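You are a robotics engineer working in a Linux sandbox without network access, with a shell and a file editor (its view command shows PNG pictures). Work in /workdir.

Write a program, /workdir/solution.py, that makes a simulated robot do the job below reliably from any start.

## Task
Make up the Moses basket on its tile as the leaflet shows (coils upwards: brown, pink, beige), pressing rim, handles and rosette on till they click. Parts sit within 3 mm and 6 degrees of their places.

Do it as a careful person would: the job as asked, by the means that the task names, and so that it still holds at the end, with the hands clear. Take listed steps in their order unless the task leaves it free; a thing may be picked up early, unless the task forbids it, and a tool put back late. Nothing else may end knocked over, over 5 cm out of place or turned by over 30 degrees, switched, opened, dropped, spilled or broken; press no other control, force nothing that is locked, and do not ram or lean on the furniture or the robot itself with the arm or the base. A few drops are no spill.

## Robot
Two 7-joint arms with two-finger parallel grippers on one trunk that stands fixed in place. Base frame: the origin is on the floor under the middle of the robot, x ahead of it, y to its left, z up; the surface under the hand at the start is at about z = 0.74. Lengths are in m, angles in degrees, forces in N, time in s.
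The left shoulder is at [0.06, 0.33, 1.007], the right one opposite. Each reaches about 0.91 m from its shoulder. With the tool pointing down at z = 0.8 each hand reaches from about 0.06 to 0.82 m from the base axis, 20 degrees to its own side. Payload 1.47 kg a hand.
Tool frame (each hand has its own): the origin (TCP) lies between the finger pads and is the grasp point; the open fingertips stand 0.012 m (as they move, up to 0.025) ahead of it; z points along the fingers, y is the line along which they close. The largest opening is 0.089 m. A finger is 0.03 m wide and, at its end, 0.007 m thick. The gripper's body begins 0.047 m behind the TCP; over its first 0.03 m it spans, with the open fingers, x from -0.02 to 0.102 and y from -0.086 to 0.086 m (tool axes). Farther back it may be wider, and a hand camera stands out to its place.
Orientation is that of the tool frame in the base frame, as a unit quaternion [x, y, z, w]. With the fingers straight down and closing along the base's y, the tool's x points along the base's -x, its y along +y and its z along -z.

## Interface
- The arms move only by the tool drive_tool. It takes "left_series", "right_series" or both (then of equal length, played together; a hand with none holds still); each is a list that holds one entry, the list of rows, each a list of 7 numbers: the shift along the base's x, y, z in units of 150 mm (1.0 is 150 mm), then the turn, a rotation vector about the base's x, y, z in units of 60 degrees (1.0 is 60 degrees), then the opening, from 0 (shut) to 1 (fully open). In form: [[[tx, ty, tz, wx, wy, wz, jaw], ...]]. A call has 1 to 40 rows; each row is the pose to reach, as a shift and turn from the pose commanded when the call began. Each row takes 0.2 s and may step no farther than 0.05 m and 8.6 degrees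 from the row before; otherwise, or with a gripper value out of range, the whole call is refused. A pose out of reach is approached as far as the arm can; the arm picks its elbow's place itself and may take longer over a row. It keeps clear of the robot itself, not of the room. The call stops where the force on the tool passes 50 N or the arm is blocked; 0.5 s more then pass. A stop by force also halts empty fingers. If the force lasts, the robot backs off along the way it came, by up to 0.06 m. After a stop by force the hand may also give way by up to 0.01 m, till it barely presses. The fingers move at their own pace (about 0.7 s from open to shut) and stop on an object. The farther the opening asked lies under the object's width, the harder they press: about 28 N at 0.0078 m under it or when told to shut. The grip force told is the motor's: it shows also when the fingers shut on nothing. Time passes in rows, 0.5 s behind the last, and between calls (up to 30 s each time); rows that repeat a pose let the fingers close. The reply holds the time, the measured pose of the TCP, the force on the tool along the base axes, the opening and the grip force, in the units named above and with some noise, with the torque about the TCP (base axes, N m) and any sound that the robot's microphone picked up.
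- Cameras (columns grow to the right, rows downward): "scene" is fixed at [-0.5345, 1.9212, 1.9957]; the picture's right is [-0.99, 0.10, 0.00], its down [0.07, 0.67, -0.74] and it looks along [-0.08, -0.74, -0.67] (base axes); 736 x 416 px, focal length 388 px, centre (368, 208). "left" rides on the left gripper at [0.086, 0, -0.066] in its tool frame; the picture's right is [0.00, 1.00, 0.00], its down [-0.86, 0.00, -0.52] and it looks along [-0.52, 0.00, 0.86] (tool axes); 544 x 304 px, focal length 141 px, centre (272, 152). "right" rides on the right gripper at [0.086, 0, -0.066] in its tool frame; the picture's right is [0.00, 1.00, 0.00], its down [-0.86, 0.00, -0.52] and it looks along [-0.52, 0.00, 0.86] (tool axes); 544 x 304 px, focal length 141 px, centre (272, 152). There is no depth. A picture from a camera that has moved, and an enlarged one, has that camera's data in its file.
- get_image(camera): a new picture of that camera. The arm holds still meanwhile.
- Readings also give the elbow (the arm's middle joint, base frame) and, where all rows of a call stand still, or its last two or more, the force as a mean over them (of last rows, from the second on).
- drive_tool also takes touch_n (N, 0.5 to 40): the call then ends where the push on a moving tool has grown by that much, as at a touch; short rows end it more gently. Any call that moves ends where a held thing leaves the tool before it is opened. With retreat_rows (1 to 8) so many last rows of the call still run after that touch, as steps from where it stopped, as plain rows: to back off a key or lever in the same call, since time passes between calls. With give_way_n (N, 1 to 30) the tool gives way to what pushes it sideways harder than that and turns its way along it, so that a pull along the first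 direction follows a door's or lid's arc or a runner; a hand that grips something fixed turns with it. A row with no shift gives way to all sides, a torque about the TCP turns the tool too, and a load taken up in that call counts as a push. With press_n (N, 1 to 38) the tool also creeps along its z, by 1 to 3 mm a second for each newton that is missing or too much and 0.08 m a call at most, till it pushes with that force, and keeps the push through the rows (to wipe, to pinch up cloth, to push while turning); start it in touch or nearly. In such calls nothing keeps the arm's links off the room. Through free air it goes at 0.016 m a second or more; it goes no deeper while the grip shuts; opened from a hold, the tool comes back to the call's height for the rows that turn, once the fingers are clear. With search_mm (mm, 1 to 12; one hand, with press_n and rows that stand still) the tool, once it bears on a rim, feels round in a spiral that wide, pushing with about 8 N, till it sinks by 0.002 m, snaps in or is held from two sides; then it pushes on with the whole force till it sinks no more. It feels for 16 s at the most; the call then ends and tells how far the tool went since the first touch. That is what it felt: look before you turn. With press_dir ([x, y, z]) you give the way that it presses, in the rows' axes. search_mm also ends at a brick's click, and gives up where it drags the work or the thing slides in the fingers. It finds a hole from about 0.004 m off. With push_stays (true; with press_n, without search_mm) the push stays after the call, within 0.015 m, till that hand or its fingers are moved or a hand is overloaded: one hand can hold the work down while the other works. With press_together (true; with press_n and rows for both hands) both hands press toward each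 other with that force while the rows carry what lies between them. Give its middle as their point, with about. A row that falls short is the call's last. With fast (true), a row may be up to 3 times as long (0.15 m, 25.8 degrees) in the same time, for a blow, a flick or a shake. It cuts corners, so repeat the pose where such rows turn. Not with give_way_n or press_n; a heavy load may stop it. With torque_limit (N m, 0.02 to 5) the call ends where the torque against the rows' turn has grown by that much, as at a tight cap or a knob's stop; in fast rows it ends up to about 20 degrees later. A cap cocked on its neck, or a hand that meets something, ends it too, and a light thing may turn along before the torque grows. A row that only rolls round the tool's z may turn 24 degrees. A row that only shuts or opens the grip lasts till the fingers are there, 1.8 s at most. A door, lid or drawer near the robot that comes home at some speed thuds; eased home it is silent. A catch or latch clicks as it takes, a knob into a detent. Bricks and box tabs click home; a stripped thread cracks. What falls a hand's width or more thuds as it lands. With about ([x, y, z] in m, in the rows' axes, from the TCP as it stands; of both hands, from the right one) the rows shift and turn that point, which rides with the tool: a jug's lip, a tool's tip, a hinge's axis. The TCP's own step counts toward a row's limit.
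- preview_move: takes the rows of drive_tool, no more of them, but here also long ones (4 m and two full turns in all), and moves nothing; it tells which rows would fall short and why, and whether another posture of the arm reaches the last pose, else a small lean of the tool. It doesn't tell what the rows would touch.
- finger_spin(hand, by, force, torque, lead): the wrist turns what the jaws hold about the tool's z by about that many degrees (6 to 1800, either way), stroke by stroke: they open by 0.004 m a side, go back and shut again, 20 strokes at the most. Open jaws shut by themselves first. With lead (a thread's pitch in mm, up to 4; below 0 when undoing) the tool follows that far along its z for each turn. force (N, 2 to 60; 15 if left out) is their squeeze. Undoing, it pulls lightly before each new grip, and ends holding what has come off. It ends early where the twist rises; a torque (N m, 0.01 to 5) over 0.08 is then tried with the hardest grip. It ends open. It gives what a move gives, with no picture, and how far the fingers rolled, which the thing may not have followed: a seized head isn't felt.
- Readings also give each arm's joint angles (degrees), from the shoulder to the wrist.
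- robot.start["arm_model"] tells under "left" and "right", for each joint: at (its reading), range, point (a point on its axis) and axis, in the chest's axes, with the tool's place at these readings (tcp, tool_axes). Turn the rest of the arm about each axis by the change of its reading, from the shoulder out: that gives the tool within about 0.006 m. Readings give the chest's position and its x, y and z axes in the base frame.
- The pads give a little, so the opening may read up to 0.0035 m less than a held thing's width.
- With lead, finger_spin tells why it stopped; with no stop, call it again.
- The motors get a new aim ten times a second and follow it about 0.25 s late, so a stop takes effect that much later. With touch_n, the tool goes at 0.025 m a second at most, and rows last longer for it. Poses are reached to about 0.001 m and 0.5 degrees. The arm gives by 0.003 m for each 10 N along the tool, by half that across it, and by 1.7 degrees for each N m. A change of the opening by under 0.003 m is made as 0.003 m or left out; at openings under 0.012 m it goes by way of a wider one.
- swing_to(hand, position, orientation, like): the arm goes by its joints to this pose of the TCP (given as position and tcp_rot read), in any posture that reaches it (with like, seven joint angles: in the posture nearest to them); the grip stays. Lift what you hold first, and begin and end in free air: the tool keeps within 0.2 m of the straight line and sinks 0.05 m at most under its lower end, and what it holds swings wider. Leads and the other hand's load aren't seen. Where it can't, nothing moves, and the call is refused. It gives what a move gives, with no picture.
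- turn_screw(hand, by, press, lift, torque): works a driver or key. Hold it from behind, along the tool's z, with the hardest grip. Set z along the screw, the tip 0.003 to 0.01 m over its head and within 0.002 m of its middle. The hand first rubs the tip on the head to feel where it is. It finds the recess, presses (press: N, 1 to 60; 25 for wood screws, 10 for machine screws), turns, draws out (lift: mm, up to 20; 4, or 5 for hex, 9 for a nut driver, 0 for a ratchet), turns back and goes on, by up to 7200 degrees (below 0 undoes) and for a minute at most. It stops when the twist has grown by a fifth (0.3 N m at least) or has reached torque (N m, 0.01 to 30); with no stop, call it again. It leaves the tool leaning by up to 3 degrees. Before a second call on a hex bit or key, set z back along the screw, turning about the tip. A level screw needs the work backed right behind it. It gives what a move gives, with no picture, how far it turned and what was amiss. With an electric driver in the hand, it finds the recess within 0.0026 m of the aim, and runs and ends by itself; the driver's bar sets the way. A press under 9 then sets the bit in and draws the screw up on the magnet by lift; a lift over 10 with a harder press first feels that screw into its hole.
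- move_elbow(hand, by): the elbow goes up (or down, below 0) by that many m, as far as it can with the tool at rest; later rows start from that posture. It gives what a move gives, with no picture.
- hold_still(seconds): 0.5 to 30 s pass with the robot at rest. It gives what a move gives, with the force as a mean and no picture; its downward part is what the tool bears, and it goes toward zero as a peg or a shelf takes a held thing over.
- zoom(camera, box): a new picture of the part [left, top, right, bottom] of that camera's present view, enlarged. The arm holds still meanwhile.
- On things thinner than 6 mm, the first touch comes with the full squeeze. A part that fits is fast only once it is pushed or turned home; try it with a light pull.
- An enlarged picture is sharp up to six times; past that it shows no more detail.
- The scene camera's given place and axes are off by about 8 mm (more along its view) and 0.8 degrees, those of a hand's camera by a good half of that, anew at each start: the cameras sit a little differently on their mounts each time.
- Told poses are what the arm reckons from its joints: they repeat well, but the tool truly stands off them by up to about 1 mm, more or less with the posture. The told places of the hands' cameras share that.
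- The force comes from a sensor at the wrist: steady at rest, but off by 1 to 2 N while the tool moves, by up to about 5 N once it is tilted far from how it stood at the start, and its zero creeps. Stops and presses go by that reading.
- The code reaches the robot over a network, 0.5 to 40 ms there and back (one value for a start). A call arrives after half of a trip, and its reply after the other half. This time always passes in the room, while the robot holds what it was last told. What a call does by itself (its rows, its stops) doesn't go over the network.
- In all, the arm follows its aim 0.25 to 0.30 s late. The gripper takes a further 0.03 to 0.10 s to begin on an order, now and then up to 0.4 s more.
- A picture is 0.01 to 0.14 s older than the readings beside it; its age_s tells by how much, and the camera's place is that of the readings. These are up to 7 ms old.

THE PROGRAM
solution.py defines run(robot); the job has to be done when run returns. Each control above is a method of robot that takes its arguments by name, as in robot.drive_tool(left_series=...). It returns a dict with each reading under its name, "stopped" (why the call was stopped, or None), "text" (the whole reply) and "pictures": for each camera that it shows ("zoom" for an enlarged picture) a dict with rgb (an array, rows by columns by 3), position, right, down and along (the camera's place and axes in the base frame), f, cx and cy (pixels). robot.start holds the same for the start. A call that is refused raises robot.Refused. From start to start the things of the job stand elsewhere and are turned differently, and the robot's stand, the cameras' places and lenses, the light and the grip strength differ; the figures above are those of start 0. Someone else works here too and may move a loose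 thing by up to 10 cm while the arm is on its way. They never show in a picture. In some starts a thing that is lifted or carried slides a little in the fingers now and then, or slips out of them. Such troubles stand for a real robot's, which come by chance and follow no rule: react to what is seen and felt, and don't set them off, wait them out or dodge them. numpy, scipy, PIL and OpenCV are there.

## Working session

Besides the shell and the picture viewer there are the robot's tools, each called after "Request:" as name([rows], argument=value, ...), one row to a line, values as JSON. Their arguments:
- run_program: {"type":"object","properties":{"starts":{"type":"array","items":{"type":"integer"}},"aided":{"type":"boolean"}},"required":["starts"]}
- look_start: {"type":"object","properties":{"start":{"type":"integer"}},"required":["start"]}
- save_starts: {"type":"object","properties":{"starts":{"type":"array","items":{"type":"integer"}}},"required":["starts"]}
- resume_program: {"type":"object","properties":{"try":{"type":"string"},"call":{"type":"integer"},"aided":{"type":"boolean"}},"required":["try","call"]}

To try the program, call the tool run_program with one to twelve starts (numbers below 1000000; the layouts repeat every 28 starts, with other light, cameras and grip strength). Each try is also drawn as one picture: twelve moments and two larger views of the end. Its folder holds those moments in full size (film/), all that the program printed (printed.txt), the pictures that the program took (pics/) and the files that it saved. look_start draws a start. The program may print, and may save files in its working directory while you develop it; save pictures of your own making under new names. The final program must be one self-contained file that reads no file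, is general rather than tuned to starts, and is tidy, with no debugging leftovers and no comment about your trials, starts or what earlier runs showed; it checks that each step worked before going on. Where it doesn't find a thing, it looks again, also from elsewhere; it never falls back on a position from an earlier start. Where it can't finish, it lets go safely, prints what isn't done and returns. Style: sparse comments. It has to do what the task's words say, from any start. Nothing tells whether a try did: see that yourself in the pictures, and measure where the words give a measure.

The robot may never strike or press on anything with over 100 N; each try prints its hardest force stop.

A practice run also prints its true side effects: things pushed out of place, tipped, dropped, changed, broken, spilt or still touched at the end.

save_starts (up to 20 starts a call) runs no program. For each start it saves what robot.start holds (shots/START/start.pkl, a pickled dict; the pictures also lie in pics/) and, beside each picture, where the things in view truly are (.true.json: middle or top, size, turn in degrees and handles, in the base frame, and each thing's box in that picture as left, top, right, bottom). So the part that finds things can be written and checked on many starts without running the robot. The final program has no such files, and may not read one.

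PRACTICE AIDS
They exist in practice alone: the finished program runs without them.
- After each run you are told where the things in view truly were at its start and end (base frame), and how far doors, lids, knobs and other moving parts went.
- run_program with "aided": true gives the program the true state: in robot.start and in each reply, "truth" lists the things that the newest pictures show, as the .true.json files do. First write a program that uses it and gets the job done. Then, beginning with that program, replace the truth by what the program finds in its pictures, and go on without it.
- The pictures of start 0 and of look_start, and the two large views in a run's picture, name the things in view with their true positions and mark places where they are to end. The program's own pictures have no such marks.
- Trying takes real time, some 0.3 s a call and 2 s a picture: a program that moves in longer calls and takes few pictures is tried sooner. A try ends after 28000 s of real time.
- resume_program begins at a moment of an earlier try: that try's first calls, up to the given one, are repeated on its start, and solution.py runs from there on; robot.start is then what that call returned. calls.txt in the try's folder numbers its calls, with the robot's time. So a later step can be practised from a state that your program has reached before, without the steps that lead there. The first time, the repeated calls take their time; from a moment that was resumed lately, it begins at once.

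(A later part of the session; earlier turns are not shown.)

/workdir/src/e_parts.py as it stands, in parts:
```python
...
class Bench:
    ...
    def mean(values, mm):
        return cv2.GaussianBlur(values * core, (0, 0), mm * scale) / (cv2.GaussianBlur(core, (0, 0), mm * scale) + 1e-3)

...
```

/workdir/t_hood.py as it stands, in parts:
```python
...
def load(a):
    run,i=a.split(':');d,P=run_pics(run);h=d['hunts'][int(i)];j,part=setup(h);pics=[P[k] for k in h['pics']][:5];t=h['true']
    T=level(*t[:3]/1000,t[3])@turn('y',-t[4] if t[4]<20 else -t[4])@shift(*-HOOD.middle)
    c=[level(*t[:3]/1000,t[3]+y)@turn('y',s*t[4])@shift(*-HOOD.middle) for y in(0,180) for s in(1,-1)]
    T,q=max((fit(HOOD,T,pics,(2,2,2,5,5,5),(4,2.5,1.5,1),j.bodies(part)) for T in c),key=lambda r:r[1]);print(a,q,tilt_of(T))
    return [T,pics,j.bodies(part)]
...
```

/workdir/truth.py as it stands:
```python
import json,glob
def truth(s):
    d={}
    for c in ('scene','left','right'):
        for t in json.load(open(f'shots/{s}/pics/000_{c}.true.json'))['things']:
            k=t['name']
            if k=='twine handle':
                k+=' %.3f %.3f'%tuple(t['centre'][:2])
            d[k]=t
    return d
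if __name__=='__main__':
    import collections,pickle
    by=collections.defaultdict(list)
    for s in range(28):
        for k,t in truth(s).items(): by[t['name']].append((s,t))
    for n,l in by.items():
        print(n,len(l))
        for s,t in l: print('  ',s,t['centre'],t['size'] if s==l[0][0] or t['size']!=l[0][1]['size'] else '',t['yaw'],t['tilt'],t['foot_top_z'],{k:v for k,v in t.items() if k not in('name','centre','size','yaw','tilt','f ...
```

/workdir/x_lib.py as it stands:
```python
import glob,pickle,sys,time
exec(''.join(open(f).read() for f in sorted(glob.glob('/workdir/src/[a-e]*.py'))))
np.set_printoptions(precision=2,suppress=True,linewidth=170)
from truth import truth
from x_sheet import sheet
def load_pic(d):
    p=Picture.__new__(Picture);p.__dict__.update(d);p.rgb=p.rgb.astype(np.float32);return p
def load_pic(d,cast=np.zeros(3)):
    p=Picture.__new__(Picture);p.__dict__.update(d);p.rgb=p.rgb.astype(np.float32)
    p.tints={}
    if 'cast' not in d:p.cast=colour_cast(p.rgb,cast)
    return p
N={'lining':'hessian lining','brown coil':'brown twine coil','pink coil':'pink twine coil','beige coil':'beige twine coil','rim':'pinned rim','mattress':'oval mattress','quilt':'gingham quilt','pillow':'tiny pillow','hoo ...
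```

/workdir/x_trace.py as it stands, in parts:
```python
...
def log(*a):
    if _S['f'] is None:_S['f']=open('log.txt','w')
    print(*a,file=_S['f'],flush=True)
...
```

```bash
cd /workdir; cp -r src src_v4; for s in 0 2 4 5 9 11 12 14 15 16 17 18; do echo "== $s $(cat runs/031_start$s/printed.txt | head -3)"; grep VERDICT runs/031_start$s/log.txt | cut -d'|' -f2; grep TROUBLE runs/031_start$s/log.txt | cut -c15- | tr '\n' ';'; echo; done
```

```text
== 0 
 lining -1,0,-1 y-1 t0; brown  -1,0,0 y-1 t0; pink c -1,0,0 y-1 t0; beige  -1,-1,0 y-1 t0; rim -1,0,0 y-3 t0; mattre -2,0,-0 y-2 t0; quilt -1,0,0 y-3 t0; pillow -1,1,0 y-2 t0; hood -0,1,1 y-3 t4; first  0,-0,1 y-2 t0; second -2,0,1 y-2 t0; rosett -1,-2,1 y-0 t0
 the lining slipped out; the basket has moved; the beige coil is not on its seat; the first handle slipped out;
== 2 
 lining 0,0,-1 y0 t0; brown  0,-1,0 y1 t0; pink c 0,0,0 y1 t0; beige  1,-1,0 y-1 t0; rim 0,0,0 y1 t0; mattre 0,-1,-0 y2 t0; quilt -0,-1,0 y1 t0; pillow -0,0,0 y0 t0; hood 1,-1,1 y0 t4; first  0,-0,1 y2 t0; second 1,0,1 y1 t0; rosett 0,0,1 y0 t0
 the pillow is not on its seat; the hood has moved;
== 4 
 lining 0,0,-1 y1 t0; brown  0,0,0 y1 t0; pink c 0,1,0 y1 t0; beige  1,0,0 y1 t0; rim 0,0,0 y0 t0; mattre 2,1,-0 y0 t0; quilt 1,1,0 y0 t0; pillow 3,0,0 y1 t0; hood 2,0,1 y0 t4; first  0,-0,1 y0 t0; second 1,0,1 y1 t0; rosett 0,1,1 y-0 t0
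 the pink coil is not on its seat; the rosette does not go on;
== 5 
 lining -1,0,-1 y-1 t0; brown  -1,0,0 y0 t0; pink c -1,0,0 y-1 t0; beige  -1,0,0 y-2 t0; rim -1,0,0 y-1 t0; mattre -1,-1,-0 y-1 t0; quilt -1,-1,0 y-1 t0; pillow -0,0,0 y1 t0; hood -0,0,1 y-1 t4; first  0,-0,1 y-2 t0; second -1,0,1 y-1 t0; rosett -1,-1,1 y-0 t0
 the beige coil has moved; the pillow is not on its seat;
== 9 
 lining 1,0,-1 y0 t0; brown  1,0,0 y-1 t0; pink c 0,0,0 y0 t0; beige  1,1,0 y0 t0; rim 1,0,0 y1 t0; mattre 1,1,-0 y1 t0; quilt 1,0,0 y0 t0; pillow 2,1,0 y2 t0; hood 2,0,1 y1 t4; first  0,-0,1 y1 t0; second 1,0,1 y1 t0; rosett 1,1,1 y-0 t0
 the fingers did not shut on the second handle; the fingers did not shut on the second handle; the second handle lay where it could not be gripped; the second handle lay where it could not be gripped; the second handle lay where it could not be gripped; the second handle lay where it could not be gripped;
== 11 
 lining 0,0,-1 y-1 t0; brown  -1,1,0 y-2 t0; pink c 0,1,0 y-1 t0; beige  0,1,0 y-1 t0; rim 0,0,0 y-1 t0; mattre 0,2,-0 y-1 t0; quilt 1,1,0 y-1 t0; pillow 1,1,0 y-1 t0; hood 1,1,1 y-1 t4; first  0,-0,1 y-1 t0; second -1,0,1 y-1 t0; rosett 0,-1,1 y0 t0
 the beige coil has moved;
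== 12 
 lining 1,1,-1 y0 t0; brown  1,1,0 y1 t0; pink c 1,0,0 y1 t0; beige  1,1,0 y1 t0; rim 1,1,0 y0 t0; mattre 2,1,-0 y0 t0; quilt 2,0,0 y-1 t0; pillow 3,1,0 y-1 t0; hood 2,1,1 y0 t4; first  1,1,1 y1 t0; second 1,1,1 y0 t0; rosett 1,0,1 y-0 t0
 the rim is not on its seat; the rosette does not go on;
== 14 
 lining 1,0,-1 y2 t0; brown  0,0,0 y2 t0; pink c 1,0,0 y2 t0; beige  1,0,0 y2 t0; rim 1,0,0 y3 t0; mattre 0,1,-0 y3 t0; quilt 1,1,0 y3 t0; pillow 3,-1,0 y6 t0; hood 2,-2,1 y3 t4; first  -1,-0,1 y3 t0; second 2,0,1 y3 t0; rosett 1,2,1 y-0 t0
 the first handle is not on its seat; the second handle lay where it could not be gripped; the second handle lay where it could not be gripped; the second handle lay where it could not be gripped; the second handle lay where it could not be gripped; the rosette does not go on;
== 15 
 lining 0,1,-1 y0 t0; brown  0,1,0 y0 t0; pink c 0,1,0 y1 t0; beige  0,1,0 y1 t0; rim 0,1,0 y-1 t0; mattre 0,2,-0 y-1 t0; quilt 2,2,0 y-1 t0; pillow 2,2,1 y-3 t1; hood 1,1,1 y0 t4; first  0,1,1 y1 t0; second -1,1,1 y0 t0; rosett 0,0,1 y0 t0

== 16 
 lining 1,0,-1 y0 t0; brown  1,0,0 y0 t0; pink c 1,1,0 y0 t0; beige  0,0,0 y-1 t0; rim 1,0,0 y0 t0; mattre 2,0,-0 y0 t0; quilt 2,1,0 y0 t0; pillow 2,0,0 y-1 t0; hood 2,0,1 y0 t4; first  0,-0,1 y0 t0; second 1,0,1 y1 t0; rosett 1,0,1 y-0 t0
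 the rim is stuck;
== 17 
 lining -1,0,-1 y2 t0; brown  -1,0,0 y2 t0; pink c -1,1,0 y2 t0; beige  -1,1,0 y1 t0; rim -1,0,0 y2 t0; mattre -1,1,-0 y2 t0; quilt -2,1,0 y1 t0; pillow -0,-1,0 y2 t0; hood -0,-1,1 y2 t4; first  -2,-0,1 y3 t0; second -0,0,1 y2 t0; rosett -1,2,1 y-0 t0
 the pink coil slipped out; the pink coil is not on its seat; the pink coil is not on its seat;
== 18 
 lining 1,-1,-1 y0 t0; brown  1,-1,0 y-1 t0; pink c 1,0,0 y0 t0; beige  0,-1,0 y-1 t0; rim 1,-1,0 y0 t0; mattre 2,-2,-0 y0 t0; quilt 1,-2,0 y0 t0; pillow 2,-2,0 y1 t0; hood 2,-1,1 y0 t4; first  0,-1,1 y0 t0; second 1,-1,1 y0 t0; rosett 1,-1,1 y-0 t0
 the first handle slipped out; the first handle lay where it could not be gripped; the first handle lay where it could not be gripped; the first handle lay where it could not be gripped; the first handle lay where it could not be gripped; the first handle lay where it could not be gripped;
```

View /workdir/runs/031_start14/film.png

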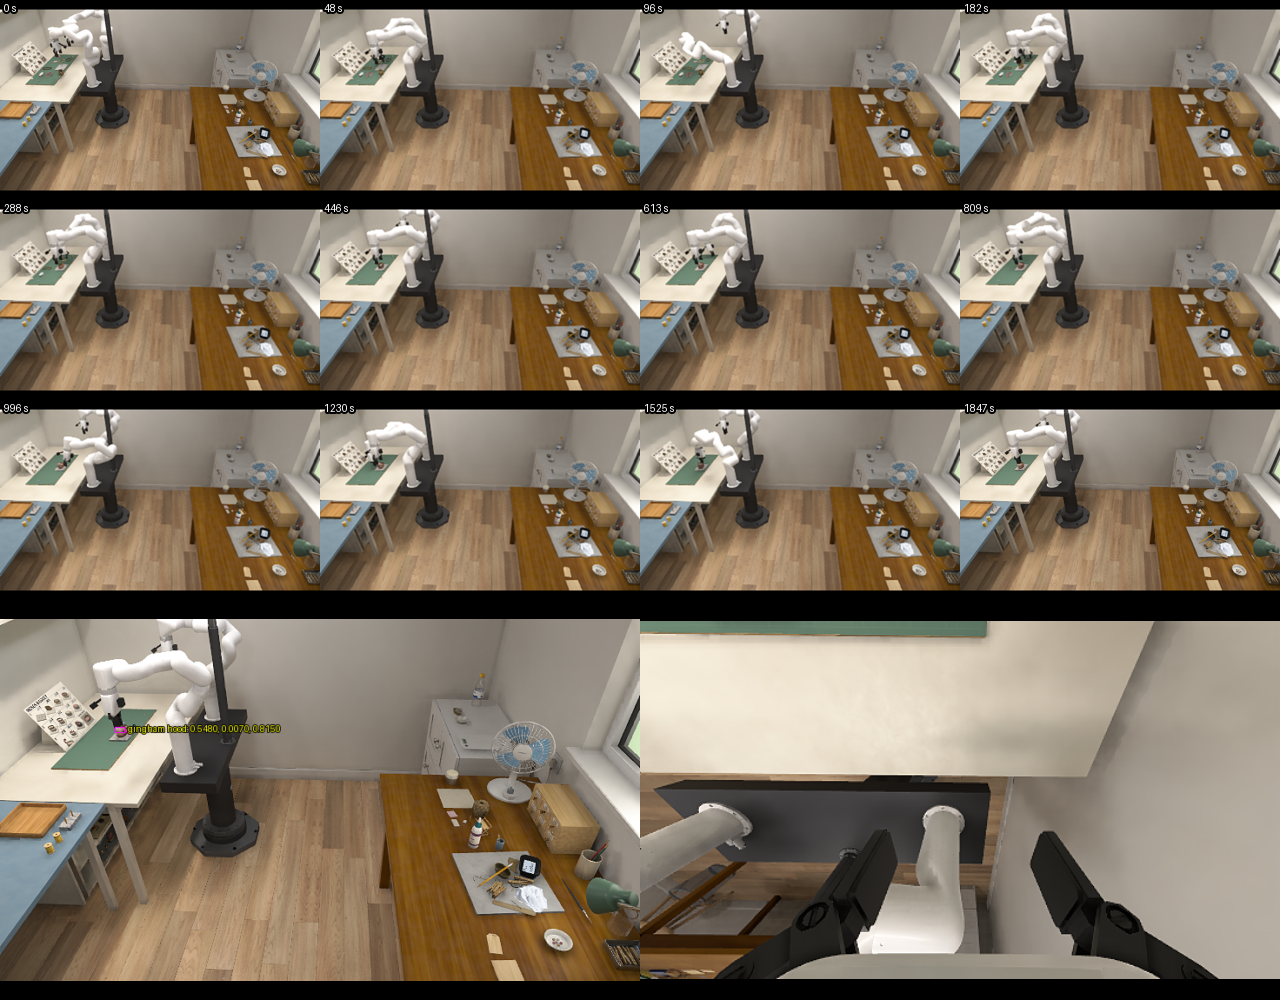

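```bash
cd /workdir && ls runs/031_start14 runs/031_start14/film; for s in 4 12 14 15 18; do echo "== $s"; grep -E "NOTE (seated|short)" runs/031_start$s/log.txt | grep -E "mattress|quilt|pillow" | cut -c1-170; done
```

```text
runs/031_start14:
calls.txt
dbg.pkl
film
film.png
log.txt
pics
printed.txt
solution.py

runs/031_start14/film:
00_0s.png
01_48s.png
02_96s.png
03_182s.png
04_288s.png
05_446s.png
06_613s.png
07_809s.png
08_996s.png
09_1230s.png
10_1525s.png
11_1847s.png
== 4
  NOTE seated mattress [ 1.19  0.75 -0.  ] [ 0.   -0.   -0.24] 1.0 1.0 | true [ 2.   1.  -0.3] y-1 t0
  NOTE seated quilt [ 0.09  0.11 -0.  ] [-0.   0.   0.2] 0.8074534161490683 0.8597560975609756 | true [0.7 0.  0.1] y-1 t0
  NOTE seated pillow [-0.79 -0.23  0.  ] [ 0.    0.   -0.15] 0.4819277108433735 0.6212121212121212 | true [1.7 0.  0.4] y0 t0
== 12
  NOTE seated mattress [ 1.28 -0.11  0.  ] [0.  0.  0.4] 0.9403669724770642 0.9285714285714286 | true [ 1.   0.  -0.3] y0 t0
  NOTE seated quilt [ 0.5  -0.28 -0.  ] [-0.   -0.    0.24] 0.873015873015873 0.8810975609756098 | true [ 0.7 -1.   0.1] y-1 t0
  NOTE seated pillow [ 1.45 -0.13  0.  ] [ 0.   0.  -0.1] 0.48493975903614456 0.7147147147147147 | true [1.7 0.  0.4] y-2 t0
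== 14
  NOTE seated mattress [-1.03 -0.04 -0.  ] [ 0.   -0.   -0.49] 0.9513513513513514 0.9310344827586207 | true [-1.   0.  -0.3] y1 t0
  NOTE seated quilt [-0.53  0.22 -0.  ] [0.  0.  0.4] 0.656441717791411 0.6393939393939394 | true [-1.3  0.   0.1] y1 t0
  NOTE seated pillow [ 1.24 -0.23 -0.  ] [ 0.   -0.    2.19] 0.891566265060241 0.9066265060240963 | true [ 1.7 -1.   0.4] y4 t0
== 15
  NOTE seated mattress [0.41 1.02 0.  ] [-0.    0.   -0.23] 1.0 1.0 | true [ 0.   2.  -0.3] y-1 t0
  NOTE seated quilt [-1.21  0.35  0.  ] [ 0.   -0.    2.39] 0.47604790419161674 0.6394984326018809 | true [1.7 1.  0.1] y-1 t0
  NOTE seated pillow [0.27 0.68 0.  ] [ 0.    0.   -3.08] 0.8825301204819277 0.9039039039039038 | true [0.7 2.  0.4] y-3 t0
== 18
  NOTE seated mattress [ 0.74 -1.47 -0.  ] [-0.   -0.   -0.74] 0.6815642458100558 0.7566137566137566 | true [ 1.  -1.  -0.3] y1 t0
  NOTE seated quilt [ 0.44 -1.84  0.  ] [ 0.   -0.    1.03] 0.6832740213523132 0.6892857142857143 | true [ 0.7 -1.   0.1] y1 t0
  NOTE seated quilt [ 0.47 -1.62  0.  ] [ 0.   -0.    0.47] 0.6 0.6815068493150684 | true [ 0.7 -0.8  0.1] y1 t0
  NOTE seated quilt [ 0.31 -1.16  0.  ] [ 0.   -0.   -0.03] 0.587248322147651 0.6291390728476821 | true [0.7 0.  0.1] y0 t0
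  NOTE seated pillow [ 0.13 -1.06 -0.  ] [ 0.   -0.   -0.13] 0.7981927710843374 0.7794561933534743 | true [1.7 0.  0.4] y1 t0
```

```bash
cd /workdir && ls start0/pics; python - <<'E'
import json,glob
for f in sorted(glob.glob('shots/0/pics/*.true.json'))[:3]:
    d=json.load(open(f));print(f,type(d),list(d.keys()) if isinstance(d,dict) else len(d))
    th=d['things'] if isinstance(d,dict) and 'things' in d else d
    print(set(k for t in th for k in t))
    for t in th:
        if t['name'] in('tiny pillow','gingham quilt','small marble tile'):print(t)
E
ls *.py | tr '\n' ' '; ls pics | head -50 | tr '\n' ' '
```

```text
000_left.json
000_left.png
000_right.json
000_right.png
000_scene.json
000_scene.png
shots/0/pics/000_left.true.json <class 'dict'> ['time_s', 'things']
{'tilt', 'box', 'size', 'foot_top_z', 'name', 'centre', 'yaw'}
{'name': 'tiny pillow', 'centre': [0.63, 0.17, 0.754], 'size': [0.016, 0.025, 0.01], 'yaw': -70.0, 'tilt': 0, 'foot_top_z': [0.749, 0.759], 'box': [289, 167, 296, 175]}
{'name': 'gingham quilt', 'centre': [0.715, -0.332, 0.753], 'size': [0.046, 0.033, 0.009], 'yaw': 136.0, 'tilt': 0, 'foot_top_z': [0.749, 0.758], 'box': [131, 186, 145, 197]}
{'name': 'small marble tile', 'centre': [0.55, -0.13, 0.756], 'size': [0.15, 0.11, 0.015], 'yaw': -90.0, 'tilt': 0, 'foot_top_z': [0.749, 0.764], 'box': [146, 128, 216, 166]}
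shots/0/pics/000_right.true.json <class 'dict'> ['time_s', 'things']
{'tilt', 'box', 'size', 'foot_top_z', 'name', 'centre', 'yaw'}
{'name': 'tiny pillow', 'centre': [0.63, 0.17, 0.754], 'size': [0.016, 0.025, 0.01], 'yaw': -70.0, 'tilt': 0, 'foot_top_z': [0.749, 0.759], 'box': [449, 151, 460, 160]}
{'name': 'gingham quilt', 'centre': [0.715, -0.332, 0.753], 'size': [0.046, 0.033, 0.009], 'yaw': 136.0, 'tilt': 0, 'foot_top_z': [0.749, 0.758], 'box': [268, 170, 283, 182]}
{'name': 'small marble tile', 'centre': [0.55, -0.13, 0.756], 'size': [0.15, 0.11, 0.015], 'yaw': -90.0, 'tilt': 0, 'foot_top_z': [0.749, 0.764], 'box': [322, 105, 398, 148]}
shots/0/pics/000_scene.true.json <class 'dict'> ['time_s', 'things']
{'tilt', 'box', 'size', 'foot_top_z', 'name', 'centre', 'yaw'}
{'name': 'tiny pillow', 'centre': [0.63, 0.17, 0.754], 'size': [0.016, 0.025, 0.01], 'yaw': -70.0, 'tilt': 0, 'foot_top_z': [0.749, 0.759]}
{'name': 'gingham quilt', 'centre': [0.715, -0.332, 0.753], 'size': [0.046, 0.033, 0.009], 'yaw': 136.0, 'tilt': 0, 'foot_top_z': [0.749, 0.758]}
{'name': 'small marble tile', 'centre': [0.55, -0.13, 0.756], 'size': [0.15, 0.11, 0.015], 'yaw': -90.0, 'tilt': 0, 'foot_top_z': [0.749, 0.764], 'box': [140, 138, 168, 154]}
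e1.py lib0.py lint.py mkr.py solution.py sub.py t.py t_cal.py t_det.py t_fol.py t_guess.py t_h2.py t_h3.py t_h4.py t_hood.py t_hunt.py t_kin.py t_mount.py t_pin.py t_plan.py t_push.py t_ref.py t_rel.py t_seat.py t_white.py t_why.py truth.py x_cal.py x_dims.py x_e1.py x_e2.py x_ed.py x_fits.py x_hand.py x_lib.py x_pics.py x_run.py x_sheet.py x_trace.py a0.png a1.png a2.png a3.png a4.png all.png b0.png d_beige.png d_brown.png d_h1.png d_hood.png d_lining.png d_matt.png d_pillow.png d_pink.png d_quilt.png d_rim.png d_ros.png leaf0.png leaf1.png leaf2.png s.png s22.png s6.png t.png t1.png 
```

View /workdir/pics/leaf0.png

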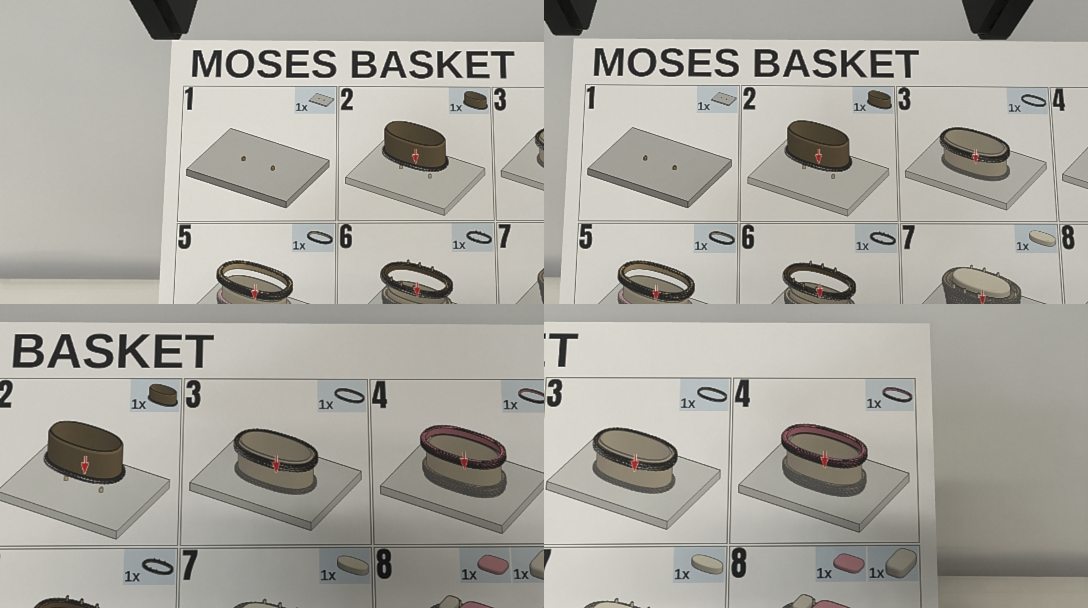

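```bash
cd /workdir && python -c "
from PIL import Image
for n in ('leaf0','leaf1','leaf2'):print(Image.open('pics/%s.png'%n).size)"; grep -ln -i leaf *.py runs/0*/solution.py 2>/dev/null | head; ls runs | head -30 | tr '\n' ' '
```

```text
(1088, 608)
(1088, 608)
(1088, 608)
solution.py
t_why.py
runs/005_start0/solution.py
runs/006_start0/solution.py
runs/007_start0/solution.py
runs/013_start17/solution.py
runs/014_start17/solution.py
runs/015_start17/solution.py
runs/016_start17/solution.py
runs/017_start17/solution.py
003_start1 004_start0 005_start0 006_start0 007_start0 008_start0 009_start0 010_start0 011_start0 012_start12 012_start14 012_start17 012_start22 012_start23 012_start25 012_start6 012_start8 013_start17 014_start17 015_start17 016_start17 017_start17 018_start17 019_start17 020_start17 021_start17 022_start17 023_start17 024_start0 024_start1 
```

View /workdir/pics/leaf2.png

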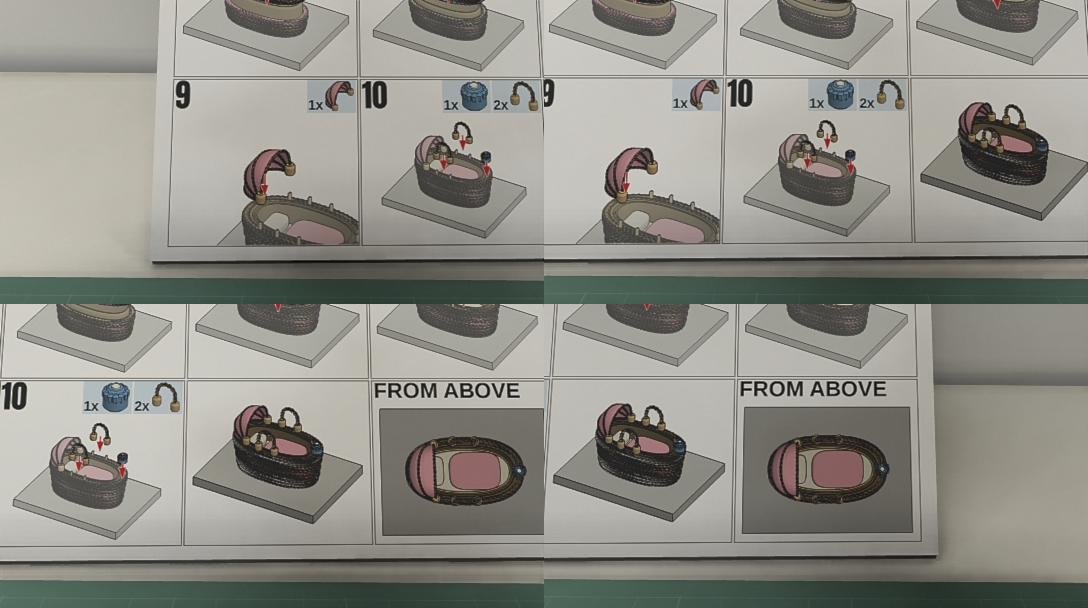

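```bash
cd /workdir && ls runs/00[5-8]_start0/pics | head -60 | tr '\n' ' '; sed -n 1,60p runs/007_start0/solution.py | tail -30
```

```text
runs/005_start0/pics: 000_left.json 000_left.png 000_right.json 000_right.png 000_scene.json 000_scene.png 005_right.json 005_right.png  runs/006_start0/pics: 000_left.json 000_left.png 000_right.json 000_right.png 000_scene.json 000_scene.png 005_right.json 005_right.png 006_zoom.json 006_zoom.png 008_right.json 008_right.png 009_zoom.json 009_zoom.png 011_right.json 011_right.png 012_zoom.json 012_zoom.png 015_right.json 015_right.png 016_zoom.json 016_zoom.png 018_right.json 018_right.png 019_zoom.json 019_zoom.png 021_right.json 021_right.png 022_zoom.json 022_zoom.png 024_right.json 024_right.png 025_zoom.json 025_zoom.png 028_right.json 028_right.png 029_zoom.json 029_zoom.png 031_right.json 031_right.png 032_zoom.json 032_zoom.png 034_right.json 034_right.png 035_zoom.json 035_zoom.png 038_right.json 038_right.png 039_zoom.json def save(name,pic):
    cv2.imwrite(name+'.png',pic['rgb'][:,:,::-1])
def zoom_at(robot,side,cam,P,k=6):
    u,v=proj(cam,P);w,h=544/k/2,304/k/2
    u=min(max(u,w),544-w);v=min(max(v,h),304-h)
    return robot.zoom(camera=side,box=[float(u-w),float(v-h),float(u+w),float(v+h)])['pictures']['zoom']
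def run(robot):
    R=Arm(robot,'right');L=Arm(robot,'left')
    L.go([0.35,0.45,1.05])
    o=R.go([0.70,-0.147,1.0],down(0,35))
    out={}
    x,z=0.85,0.78
    for i,y in enumerate([-0.098,-0.196,-0.294]):
        o=R.go([x-0.08,y,z+0.11],down(0,30),hold=2)
        cam=robot.get_image(camera='right')['pictures']['right']
        out['leaf%d'%i]=zoom_at(robot,'right',cam,[x-0.003,y,z-0.005],5)
    R.go([0.7,-0.294,0.95],down(0,0))
    T={'tile':(0.55,-0.13,0.764),'rim':(0.689,-0.08,0.756),'beige':(0.62,-0.305,0.753),'quilt':(0.715,-0.332,0.753),'hood':(0.633,-0.507,0.765),'brown':(0.484,-0.508,0.75),'h1':(0.533,-0.283,0.752),'h2':(0.404,-0.081,0.743)}
    TL={'lining':(0.446,0.109,0.765),'pink':(0.614,0.074,0.753),'matt':(0.73,0.018,0.758),'ros':(0.695,0.181,0.755),'pillow':(0.63,0.17,0.754)}
    for A,TT in ((R,T),(L,TL)):
      for n,P in TT.items():
        k=6 if n in('quilt','hood','h1','h2','ros','pillow') else 3
        P=np.array(P)
        for j,(dx,h,pitch) in enumerate([(0.07,0.07,0),(-0.02,0.05,0),(-0.06,0.045,20)]):
            A.go([P[0]+dx,P[1],max(P[2]+h,0.82 if n!='lining' else 0.83)],down(0,pitch),hold=2)
            cam=robot.get_image(camera=A.side)['pictures'][A.side]
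            out[n+str(j)]=zoom_at(robot,A.side,cam,P,k)
        A.go([A.p[0],A.p[1],0.86],down())
      A.go([0.35,0.45*(1 if A is L else -1),1.0],down())
    pickle.dump(out,open('parts.pkl','wb'))
```

```bash
cd /workdir && ls runs/007_start0 runs/008_start0 | tr '\n' ' '; python - <<'E'
import pickle,cv2,numpy as np
d=pickle.load(open('runs/007_start0/parts.pkl','rb'))
im=d['leaf2']['rgb'];print(im.shape)
cv2.imwrite('pics/t.png',cv2.resize(im[:,:,::-1],None,fx=2,fy=2,interpolation=cv2.INTER_CUBIC))
E
```

```text
runs/007_start0: calls.txt film film.png parts.pkl pics printed.txt solution.py  runs/008_start0: calls.txt f.pkl film film.png pics printed.txt solution.py (304, 544, 3)
```

View /workdir/pics/t.png

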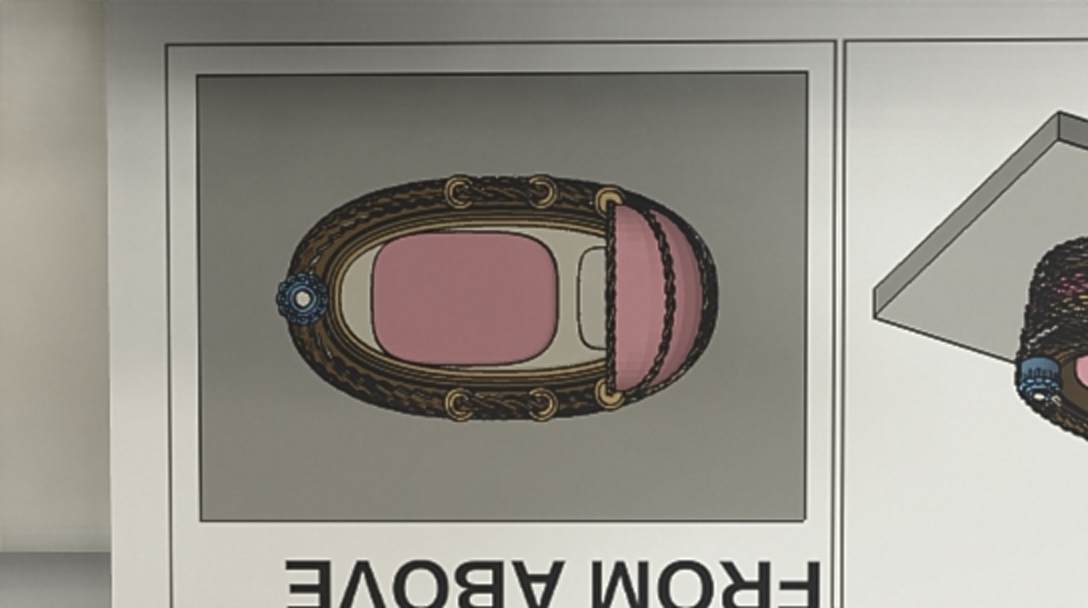

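```bash
cd /workdir && cat > t_bed.py <<'E'
import sys,re,glob,numpy as np
np.set_printoptions(precision=1,suppress=True,linewidth=200)
for name in('mattress','quilt','pillow'):
    rows=[]
    for b in sys.argv[1:]:
        for f in sorted(glob.glob('runs/%s_start*/log.txt'%b)):
            L=[l for l in open(f) if 'NOTE seated '+name in l and '| true' in l]
            for i,l in enumerate(L):
                a=[np.array(x.split(),float) for x in re.findall(r'\[([^\]]*)\]',l)]
                q=float(l.split(']')[2].split()[0]);y,t=map(int,re.search(r'y(-?\d+) t(-?\d+)',l).groups())
                if t<3:rows.append((f.split('/')[1].replace('_start','_'),i,*a[0][:2],a[1][2],*a[2][:2],y,q))
    A=np.array([r[2:] for r in rows]);first=np.array([r[1]==0 for r in rows])
    print(name,len(A),'true first mean',A[first,3:6].mean(0),'sd',A[first,3:6].std(0),'| vision-true mean',(A[:,:3]-A[:,3:6]).mean(0),'sd',(A[:,:3]-A[:,3:6]).std(0))
    for r,a in zip(rows,A):
        if np.abs(a[:2]-a[3:5]).max()>1.5 or abs(a[2]-a[5])>2.5:print('   ',r[0],r[1],'vision',a[:3],'true',a[3:6],'q %.2f'%a[6])
E
python t_bed.py 031; for s in 4 12 14; do grep -E "NOTE short" runs/031_start$s/log.txt | awk '{printf "%s/%s ", $3,$5}'; echo; done
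```

```text
mattress 12 true first mean [0.2 0.2 0. ] sd [0.9 0.9 0.7] | vision-true mean [-0.1 -0.2 -0.4] sd [0.4 0.5 0.9]
quilt 17 true first mean [-0.1 -0.1 -0.2] sd [1.  0.8 0.8] | vision-true mean [-0.4 -0.3  0.3] sd [0.7 0.6 1.7]
    031_15 0 vision [-1.2  0.3  2.4] true [ 1.7  1.  -1. ] q 0.48
    031_16 0 vision [0.6 0.3 4.1] true [0.7 1.  0. ] q 0.52
    031_2 0 vision [-1.7 -1.  -3.5] true [-1.3 -1.   0. ] q 0.62
pillow 14 true first mean [ 0.7 -0.   0.2] sd [0.9 0.9 1.9] | vision-true mean [-0.5 -0.4 -0.5] sd [0.7 0.7 1. ]
    031_18 0 vision [ 0.1 -1.1 -0.1] true [1.7 0.  1. ] q 0.80
    031_4 0 vision [-0.8 -0.2 -0.1] true [1.7 0.  0. ] q 0.48
3.6/5.0 -0.0/5.0 30.6/34.6 21.3/25.6 10.6/16.6 0.4/5.8 29.8/34.5 20.7/15.9 20.1/15.9 5.6/6.0 1.2/6.0 0.9/4.7 -0.1/4.7 2.4/4.7 2.6/4.7 7.0/4.7 4.9/4.7 4.9/4.7 4.5/4.7 4.4/4.7 4.4/4.7 4.7/4.7 4.7/4.7 4.5/4.7 4.5/4.7 4.5/4.7 4.7/4.7 4.7/4.7 4.6/4.7 4.7/4.7 4.7/4.7 4.7/4.7 4.9/4.7 4.6/4.7 4.5/4.7 0.2/4.7 
3.5/5.0 4.2/5.0 0.7/5.0 23.4/34.6 19.9/25.6 13.3/16.6 4.0/5.8 5.8/5.8 4.8/5.8 5.5/5.8 6.6/5.8 3.3/5.8 29.7/34.5 20.9/15.9 19.9/15.9 5.6/6.0 4.9/6.0 0.3/6.0 4.3/4.7 5.1/4.7 4.4/4.7 4.4/4.7 4.3/4.7 4.8/4.7 4.5/4.7 4.6/4.7 4.5/4.7 4.6/4.7 4.5/4.7 4.7/4.7 4.6/4.7 4.6/4.7 4.6/4.7 4.6/4.7 0.3/4.7 -0.1/4.7 5.8/4.7 4.8/4.7 4.5/4.7 4.9/4.7 4.5/4.7 4.5/4.7 4.7/4.7 4.8/4.7 4.4/4.7 4.6/4.7 4.5/4.7 4.8/4.7 4.5/4.7 4.5/4.7 4.5/4.7 4.9/4.7 4.5/4.7 4.6/4.7 4.7/4.7 4.5/4.7 4.5/4.7 4.5/4.7 0.2/4.7 
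-1.3/5.0 30.1/34.6 1.5/25.6 14.7/16.6 1.3/5.8 30.4/34.5 20.8/15.9 20.1/15.9 -0.2/6.0 4.0/4.7 3.5/4.7 3.4/4.7 4.7/4.7 2.7/4.7 3.3/4.7 -1.1/4.7 0.4/4.7 5.0/4.7 4.4/4.7 4.6/4.7 4.3/4.7 4.9/4.7 4.2/4.7 3.4/4.7 4.5/4.7 4.8/4.7 3.1/4.7 4.6/4.7 3.5/4.7 0.4/4.7 4.8/4.7 4.8/4.7 4.8/4.7 4.9/4.7 4.4/4.7 4.6/4.7 4.7/4.7 4.5/4.7 4.6/4.7 4.6/4.7 4.7/4.7 4.9/4.7 4.5/4.7 3.4/4.7 4.5/4.7 4.7/4.7 3.7/4.7 4.8/4.7 4.8/4.7 4.4/4.7 4.4/4.7 4.5/4.7 4.6/4.7 4.7/4.7 4.2/4.7 4.6/4.7 4.2/4.7 0.2/4.7 
```

```bash
cd /workdir && for s in 4 12 14; do echo == $s; awk '/== step rosette/{f=1} f' runs/031_start$s/log.txt | grep -E "NOTE short|== step|held off" | awk 'NR<=8 || /== step/{print; n=0} {if(n++<6 && NR>8)print}' | cut -c1-130 | head -24; done
```

```text
== 4
== step rosette #525
   held off by [-1.16 -0.15  0.49] [-0.11  0.64 -0.06]
   held off by [-2.26 -0.14  0.72] [-0.11  2.98 -0.07]
  NOTE short 2.4 of 4.7 off [0.28 0.07] | true [0.3 0.  1.7] y-77 t2
   held off by [-2.97 -0.1   0.92] [-0.1   4.58 -0.11]
  NOTE short 2.6 of 4.7 off [0.3  0.31] | true [0.3 0.  1.7] y-77 t4
   held off by [-3.15 -0.13  1.02] [-0.08  4.78 -0.13]
  NOTE short 7.0 of 4.7 off [-0.47 -0.11] | true [-0.7  1.   6.7] y-76 t4
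   held off by [-1.46 -0.12  3.03] [ 0.03 -4.15 -0.15]
  NOTE short 4.9 of 4.7 off [0.79 0.67] | true [2.3 1.  6.7] y-76 t5
   held off by [-2.47 -0.12  3.23] [ 0.03 -2.69 -0.18]
  NOTE short 4.9 of 4.7 off [0.1  0.75] | true [3.3 1.  6.7] y-76 t4
   held off by [-3.19 -0.09  3.52] [ 0.03 -1.62 -0.22]
== step rosette #695
== step rosette #695
   held off by [-4.4  -0.11  3.33] [ 0.01  1.97 -0.4 ]
   held off by [-0.12 -0.21  0.17] [-0.07  0.36  0.33]
   held off by [-0.18 -0.26  0.29] [-0.07  0.48  0.34]
  NOTE short 0.2 of 4.7 off [-0.2  -0.53] | true [ 1.3 -0.9  1.7] y75 t0
== step rosette #728
== step rosette #728
== 12
== step rosette #721
   held off by [0.34 0.06 0.26] [0.14 0.01 0.06]
   held off by [ 0.07 -0.19 -0.74] [ 0.14 -0.5   0.08]
  NOTE short 5.8 of 4.7 off [0.24 0.49] | true [1.3 0.9 6.7] y-34 t0
   held off by [-1.05 -0.13  0.39] [ 0.12 -0.77  0.15]
  NOTE short 4.8 of 4.7 off [ 0.1  -0.12] | true [ 2.3 -0.1  6.7] y-34 t1
   held off by [-1.26 -0.17  0.48] [ 0.11 -0.59  0.24]
  NOTE short 4.5 of 4.7 off [-0.54 -0.  ] | true [ 2.3 -0.1  6.7] y-34 t1
   held off by [-1.1  -0.12  0.46] [ 0.1  -0.82  0.24]
  NOTE short 4.9 of 4.7 off [ 0.79 -0.1 ] | true [ 3.3 -0.1  6.7] y-34 t1
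   held off by [-1.3  -0.17  0.67] [ 0.09 -0.93  0.33]
  NOTE short 4.5 of 4.7 off [0.11 0.71] | true [2.3 0.9 6.7] y-34 t1
   held off by [-1.25 -0.16  0.66] [ 0.08 -1.14  0.39]
== step rosette #891
== step rosette #891
   held off by [-1.21 -0.21  0.65] [-0.05 -1.12  1.27]
   held off by [-1.72  0.15 -0.03] [-0.18  0.2   0.1 ]
   held off by [-2.14  0.15  0.09] [-0.19  1.26  0.15]
  NOTE short 0.2 of 4.7 off [-0.42 -0.48] | true [0.3 0.  1.7] y-34 t1
== step rosette #924
== step rosette #924
== 14
== step rosette #931
   held off by [-1.72 -0.57  0.44] [ 0.4  -0.29  0.02]
   held off by [-2.03 -0.61  0.46] [0.4  0.58 0.02]
  NOTE short 4.8 of 4.7 off [-0.34 -0.15] | true [1.3 2.  5.7] y-71 t1
   held off by [-2.35 -0.63  0.61] [0.38 0.99 0.04]
  NOTE short 4.8 of 4.7 off [-0.06  0.14] | true [1.3 2.  6.7] y-71 t1
   held off by [-2.45 -0.64  0.71] [0.36 0.93 0.04]
  NOTE short 4.8 of 4.7 off [-0.46  0.08] | true [1.3 2.  6.7] y-70 t2
   held off by [-2.36 -0.66  0.82] [0.35 0.39 0.01]
  NOTE short 4.9 of 4.7 off [0.67 0.08] | true [2.3 2.  6.7] y-71 t1
   held off by [-2.15 -0.64  0.95] [ 0.34 -0.54  0.01]
  NOTE short 4.4 of 4.7 off [-0.12  0.84] | true [1.3 3.  6.7] y-70 t1
   held off by [-1.98 -0.67  0.94] [ 0.32 -0.94  0.02]
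== step rosette #1099
== step rosette #1099
   held off by [-1.99 -0.79  0.9 ] [ 0.06 -0.81  0.25]
   held off by [-0.41 -0.18  0.06] [-0.24  0.27  0.31]
   held off by [-0.3  -0.29  0.19] [-0.24  0.01  0.35]
  NOTE short 4.6 of 4.7 off [0.6  0.34] | true [0.4 1.3 6.7] y-69 t0
   held off by [-0.6  -0.23  0.07] [-0.25  0.76  0.36]
== step rosette #1167
== step rosette #1167
```

```bash
cd /workdir && awk '/== step rosette/{f=1} f' runs/031_start12/log.txt | grep -E "fit[0-9]+ |NOTE" | head -24 | cut -c1-150; cat x_fits.py
```

```text
   fit396 trace (705.0 327.2 749.6 y0.5 t0.6) d [ 0.04 -0.07  0.5 ] [ 0.04 -0.59  0.47] q 0.96
   fit397 trace (704.7 327.2 749.2 y-149.5 t0.0) d [ 0.19 -0.13  0.  ] [-0.    0.    0.01] q 0.96
   fit398 trace (705.0 327.2 749.6 y-3.1 t0.8) d [ 0.78 -0.29  0.42] [-0.   -0.75  0.92] q 0.96
   fit399 trace (704.7 327.3 749.2 y-153.6 t0.0) d [ 0.15 -0.12  0.  ] [-0.    0.   -0.52] q 0.94
   fit400 trace (704.7 327.7 749.4 y-6.0 t2.5) d [-0.03  0.48  0.29] [-0.22 -2.46 -2.36] q 0.96
   fit401 trace (704.3 327.8 749.1 y-152.5 t0.0) d [ 0.14 -0.07  0.  ] [ 0.01 -0.    3.46] q 0.92
   fit402 trace (705.6 327.6 750.5 y-3.0 t2.8) d [ 1.3  -0.18  1.33] [ 1.07 -2.64 -0.48] q 0.92
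   fit403 trace (704.5 327.5 749.2 y-149.8 t0.0) d [ 0.68 -0.42  0.04] [-0.01  0.02  3.11] q 0.92
  NOTE reach 0.1 left 2.0
   fit404 gauge (705.9 326.6 748.4 y0.1 t0.1) d [ 0.88 -0.01 -0.01] [-0.02 -0.04 -0.08] q 0.16
   fit405 gauge (705.9 326.6 748.3 y-0.1 t0.2) d [ 0.   -0.   -0.01] [-0.02  0.28 -0.12] q 0.16
   fit406 gauge (600.4 -30.9 812.0 y-91.3 t0.7) d [-0.51  0.26  1.  ] [ 0.    0.51 -0.02] q 0.95
   fit407 gauge (600.5 -31.0 812.0 y-91.4 t0.1) d [0.11 0.04 0.07] [-0.06 -0.79 -0.19] q 1.00
   fit408 follow (600.7 18.3 791.6 y-90.9 t0.0) d [-0.16  0.14  0.  ] [ 0.   -0.    0.43] q 0.77
   fit409 sight_pins (600.5 18.9 791.6 y-90.9 t0.0) d [-0.68 -0.22  0.  ] [-0. -0. -0.] q 1.00
  NOTE short 5.8 of 4.7 off [0.24 0.49] | true [1.3 0.9 6.7] y-34 t0
   fit410 gauge (599.0 -29.7 811.1 y-90.8 t0.0) d [-1.24 -0.07 -0.01] [-0.02  0.27 -0.07] q 1.00
   fit411 gauge (599.0 -29.7 811.1 y-91.3 t0.2) d [ 0.01 -0.01  0.01] [-0.05  0.23 -0.53] q 1.00
   fit412 follow (601.0 18.0 791.6 y-91.5 t0.0) d [0.93 0.56 0.  ] [ 0.   -0.   -0.55] q 0.70
   fit413 sight_pins (600.8 18.7 791.6 y-91.5 t0.0) d [-0.64 -0.19  0.  ] [-0. -0. -0.] q 1.00
  NOTE short 4.8 of 4.7 off [ 0.1  -0.12] | true [ 2.3 -0.1  6.7] y-34 t1
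   fit414 gauge (600.0 -30.7 810.9 y-91.4 t0.2) d [-0.12  0.03 -0.01] [-0.01 -0.18 -0.09] q 1.00
   fit415 gauge (600.0 -30.8 810.9 y-91.8 t0.7) d [ 0.04 -0.01 -0.  ] [-0.05 -0.49 -0.43] q 1.00
   fit416 follow (600.6 18.3 791.6 y-91.1 t0.0) d [ 0.41 -0.23  0.  ] [ 0.   -0.    0.36] q 0.74
import pickle,sys,cv2,numpy as np,glob
d=pickle.load(open(glob.glob('runs/'+(sys.argv[1].replace('_','_start') if '_' in sys.argv[1] else sys.argv[1]+'*')+'/dbg.pkl')[0],'rb'))
ks=[]
for a in sys.argv[2:]:
    ks+=list(range(int(a.split('-')[0]),int(a.split('-')[-1])+1))
ims=[cv2.imdecode(d['ims'][k],1) for k in ks if k in d['ims']]
cols=2 if len(ims)<=4 else 3
ims+=[ims[0]*0]*(-len(ims)%cols)
cv2.imwrite('pics/t.png',np.vstack([np.hstack(ims[i:i+cols]) for i in range(0,len(ims),cols)]))
```

```bash
cd /workdir && python x_fits.py 031_12 402 404 407 410
```

```text
(no output)
```

View /workdir/pics/t.png

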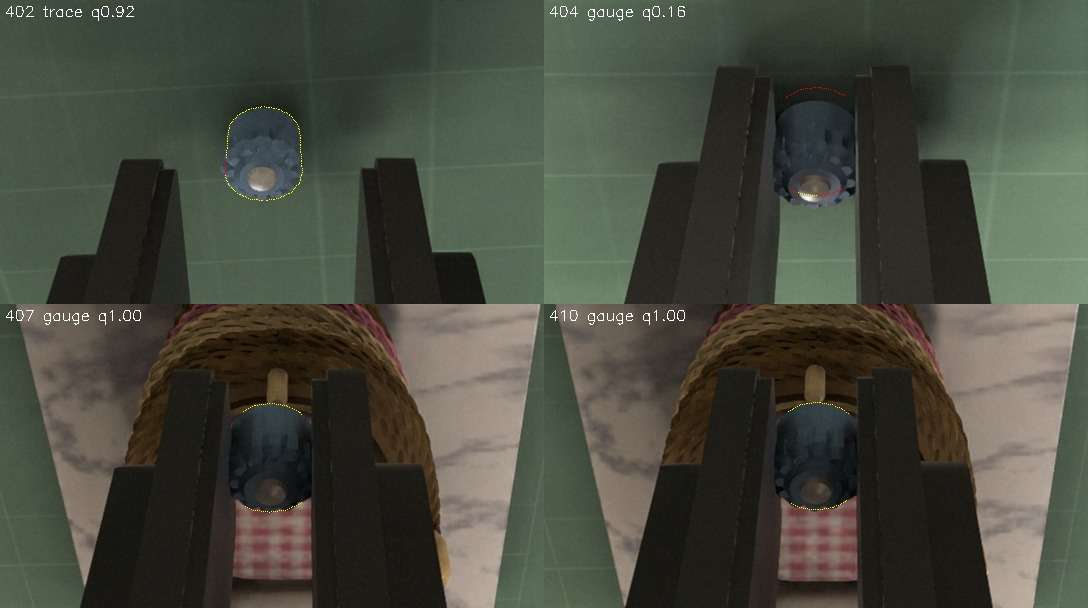

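```bash
cd /workdir && cat x_run.py; python - <<'E'
from truth import truth
import json,glob
for f in glob.glob('shots/9/pics/*.true.json'):
    for t in json.load(open(f))['things']:
        if 'rosette' in t['name'] or 'handle' in t['name']:print(t)
E
```

```text
from x_lib import *
import json
def run_pics(run):
    """pictures of a run with the camera data that the program used"""
    d=glob.glob('runs/'+(run.replace('_','_start') if '_' in run else run+'*'))[0];dbg=pickle.load(open(d+'/dbg.pkl','rb'))
    fs=sorted(glob.glob(d+'/pics/*zoom.png'),key=lambda f:int(f.split('/')[-1].split('_')[0]));ks=sorted(dbg['pics'])
    out={}
    for f,k in zip(fs[-len(ks):],ks):
        out[k]=load_pic(dict(dbg['pics'][k],rgb=cv2.imread(f)[:,:,::-1]))
    return dbg,out
def overlay(items,p,scale=1.5):
    im=cv2.resize(p.rgb[:,:,::-1].astype('u1'),None,fx=scale,fy=scale,interpolation=cv2.INTER_CUBIC)
    for i,(sh,T) in enumerate(items):
        m=match(sh,T,p,1*MM,items[:i]+items[i+1:])
        if m:
            for u in p.project(apply(T,m['points'])):cv2.circle(im,tuple(np.round((u+.5)*scale-.5).astype(int).tolist()),0,(0,255,255),-1)
    return im
def grid(ims,cols=2,fn='pics/t.png'):
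    ims=list(ims);ims+=[ims[0]*0]*(-len(ims)%cols)
    cv2.imwrite(fn,np.vstack([np.hstack(ims[i:i+cols]) for i in range(0,len(ims),cols)]))
{'name': 'twine handle', 'centre': [0.457, -0.054, 0.743], 'size': [0.028, 0.008, 0.028], 'yaw': 146.0, 'tilt': 97, 'foot_top_z': [0.737, 0.749]}
{'name': 'twine handle', 'centre': [0.526, -0.264, 0.752], 'size': [0.028, 0.008, 0.028], 'yaw': 41.0, 'tilt': 97, 'foot_top_z': [0.746, 0.758]}
{'name': 'ribbon rosette', 'centre': [0.627, 0.217, 0.755], 'size': [0.012, 0.012, 0.012], 'yaw': 21.0, 'tilt': 0, 'foot_top_z': [0.749, 0.76]}
{'name': 'twine handle', 'centre': [0.457, -0.054, 0.743], 'size': [0.028, 0.008, 0.028], 'yaw': 146.0, 'tilt': 97, 'foot_top_z': [0.737, 0.749], 'box': [398, 110, 413, 123]}
{'name': 'twine handle', 'centre': [0.526, -0.264, 0.752], 'size': [0.028, 0.008, 0.028], 'yaw': 41.0, 'tilt': 97, 'foot_top_z': [0.746, 0.758], 'box': [307, 139, 320, 150]}
{'name': 'ribbon rosette', 'centre': [0.627, 0.217, 0.755], 'size': [0.012, 0.012, 0.012], 'yaw': 21.0, 'tilt': 0, 'foot_top_z': [0.749, 0.76], 'box': [472, 175, 481, 180]}
{'name': 'twine handle', 'centre': [0.457, -0.054, 0.743], 'size': [0.028, 0.008, 0.028], 'yaw': 146.0, 'tilt': 97, 'foot_top_z': [0.737, 0.749], 'box': [223, 123, 233, 133]}
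{'name': 'twine handle', 'centre': [0.526, -0.264, 0.752], 'size': [0.028, 0.008, 0.028], 'yaw': 41.0, 'tilt': 97, 'foot_top_z': [0.746, 0.758], 'box': [163, 145, 173, 154]}
{'name': 'ribbon rosette', 'centre': [0.627, 0.217, 0.755], 'size': [0.012, 0.012, 0.012], 'yaw': 21.0, 'tilt': 0, 'foot_top_z': [0.749, 0.76]}
```

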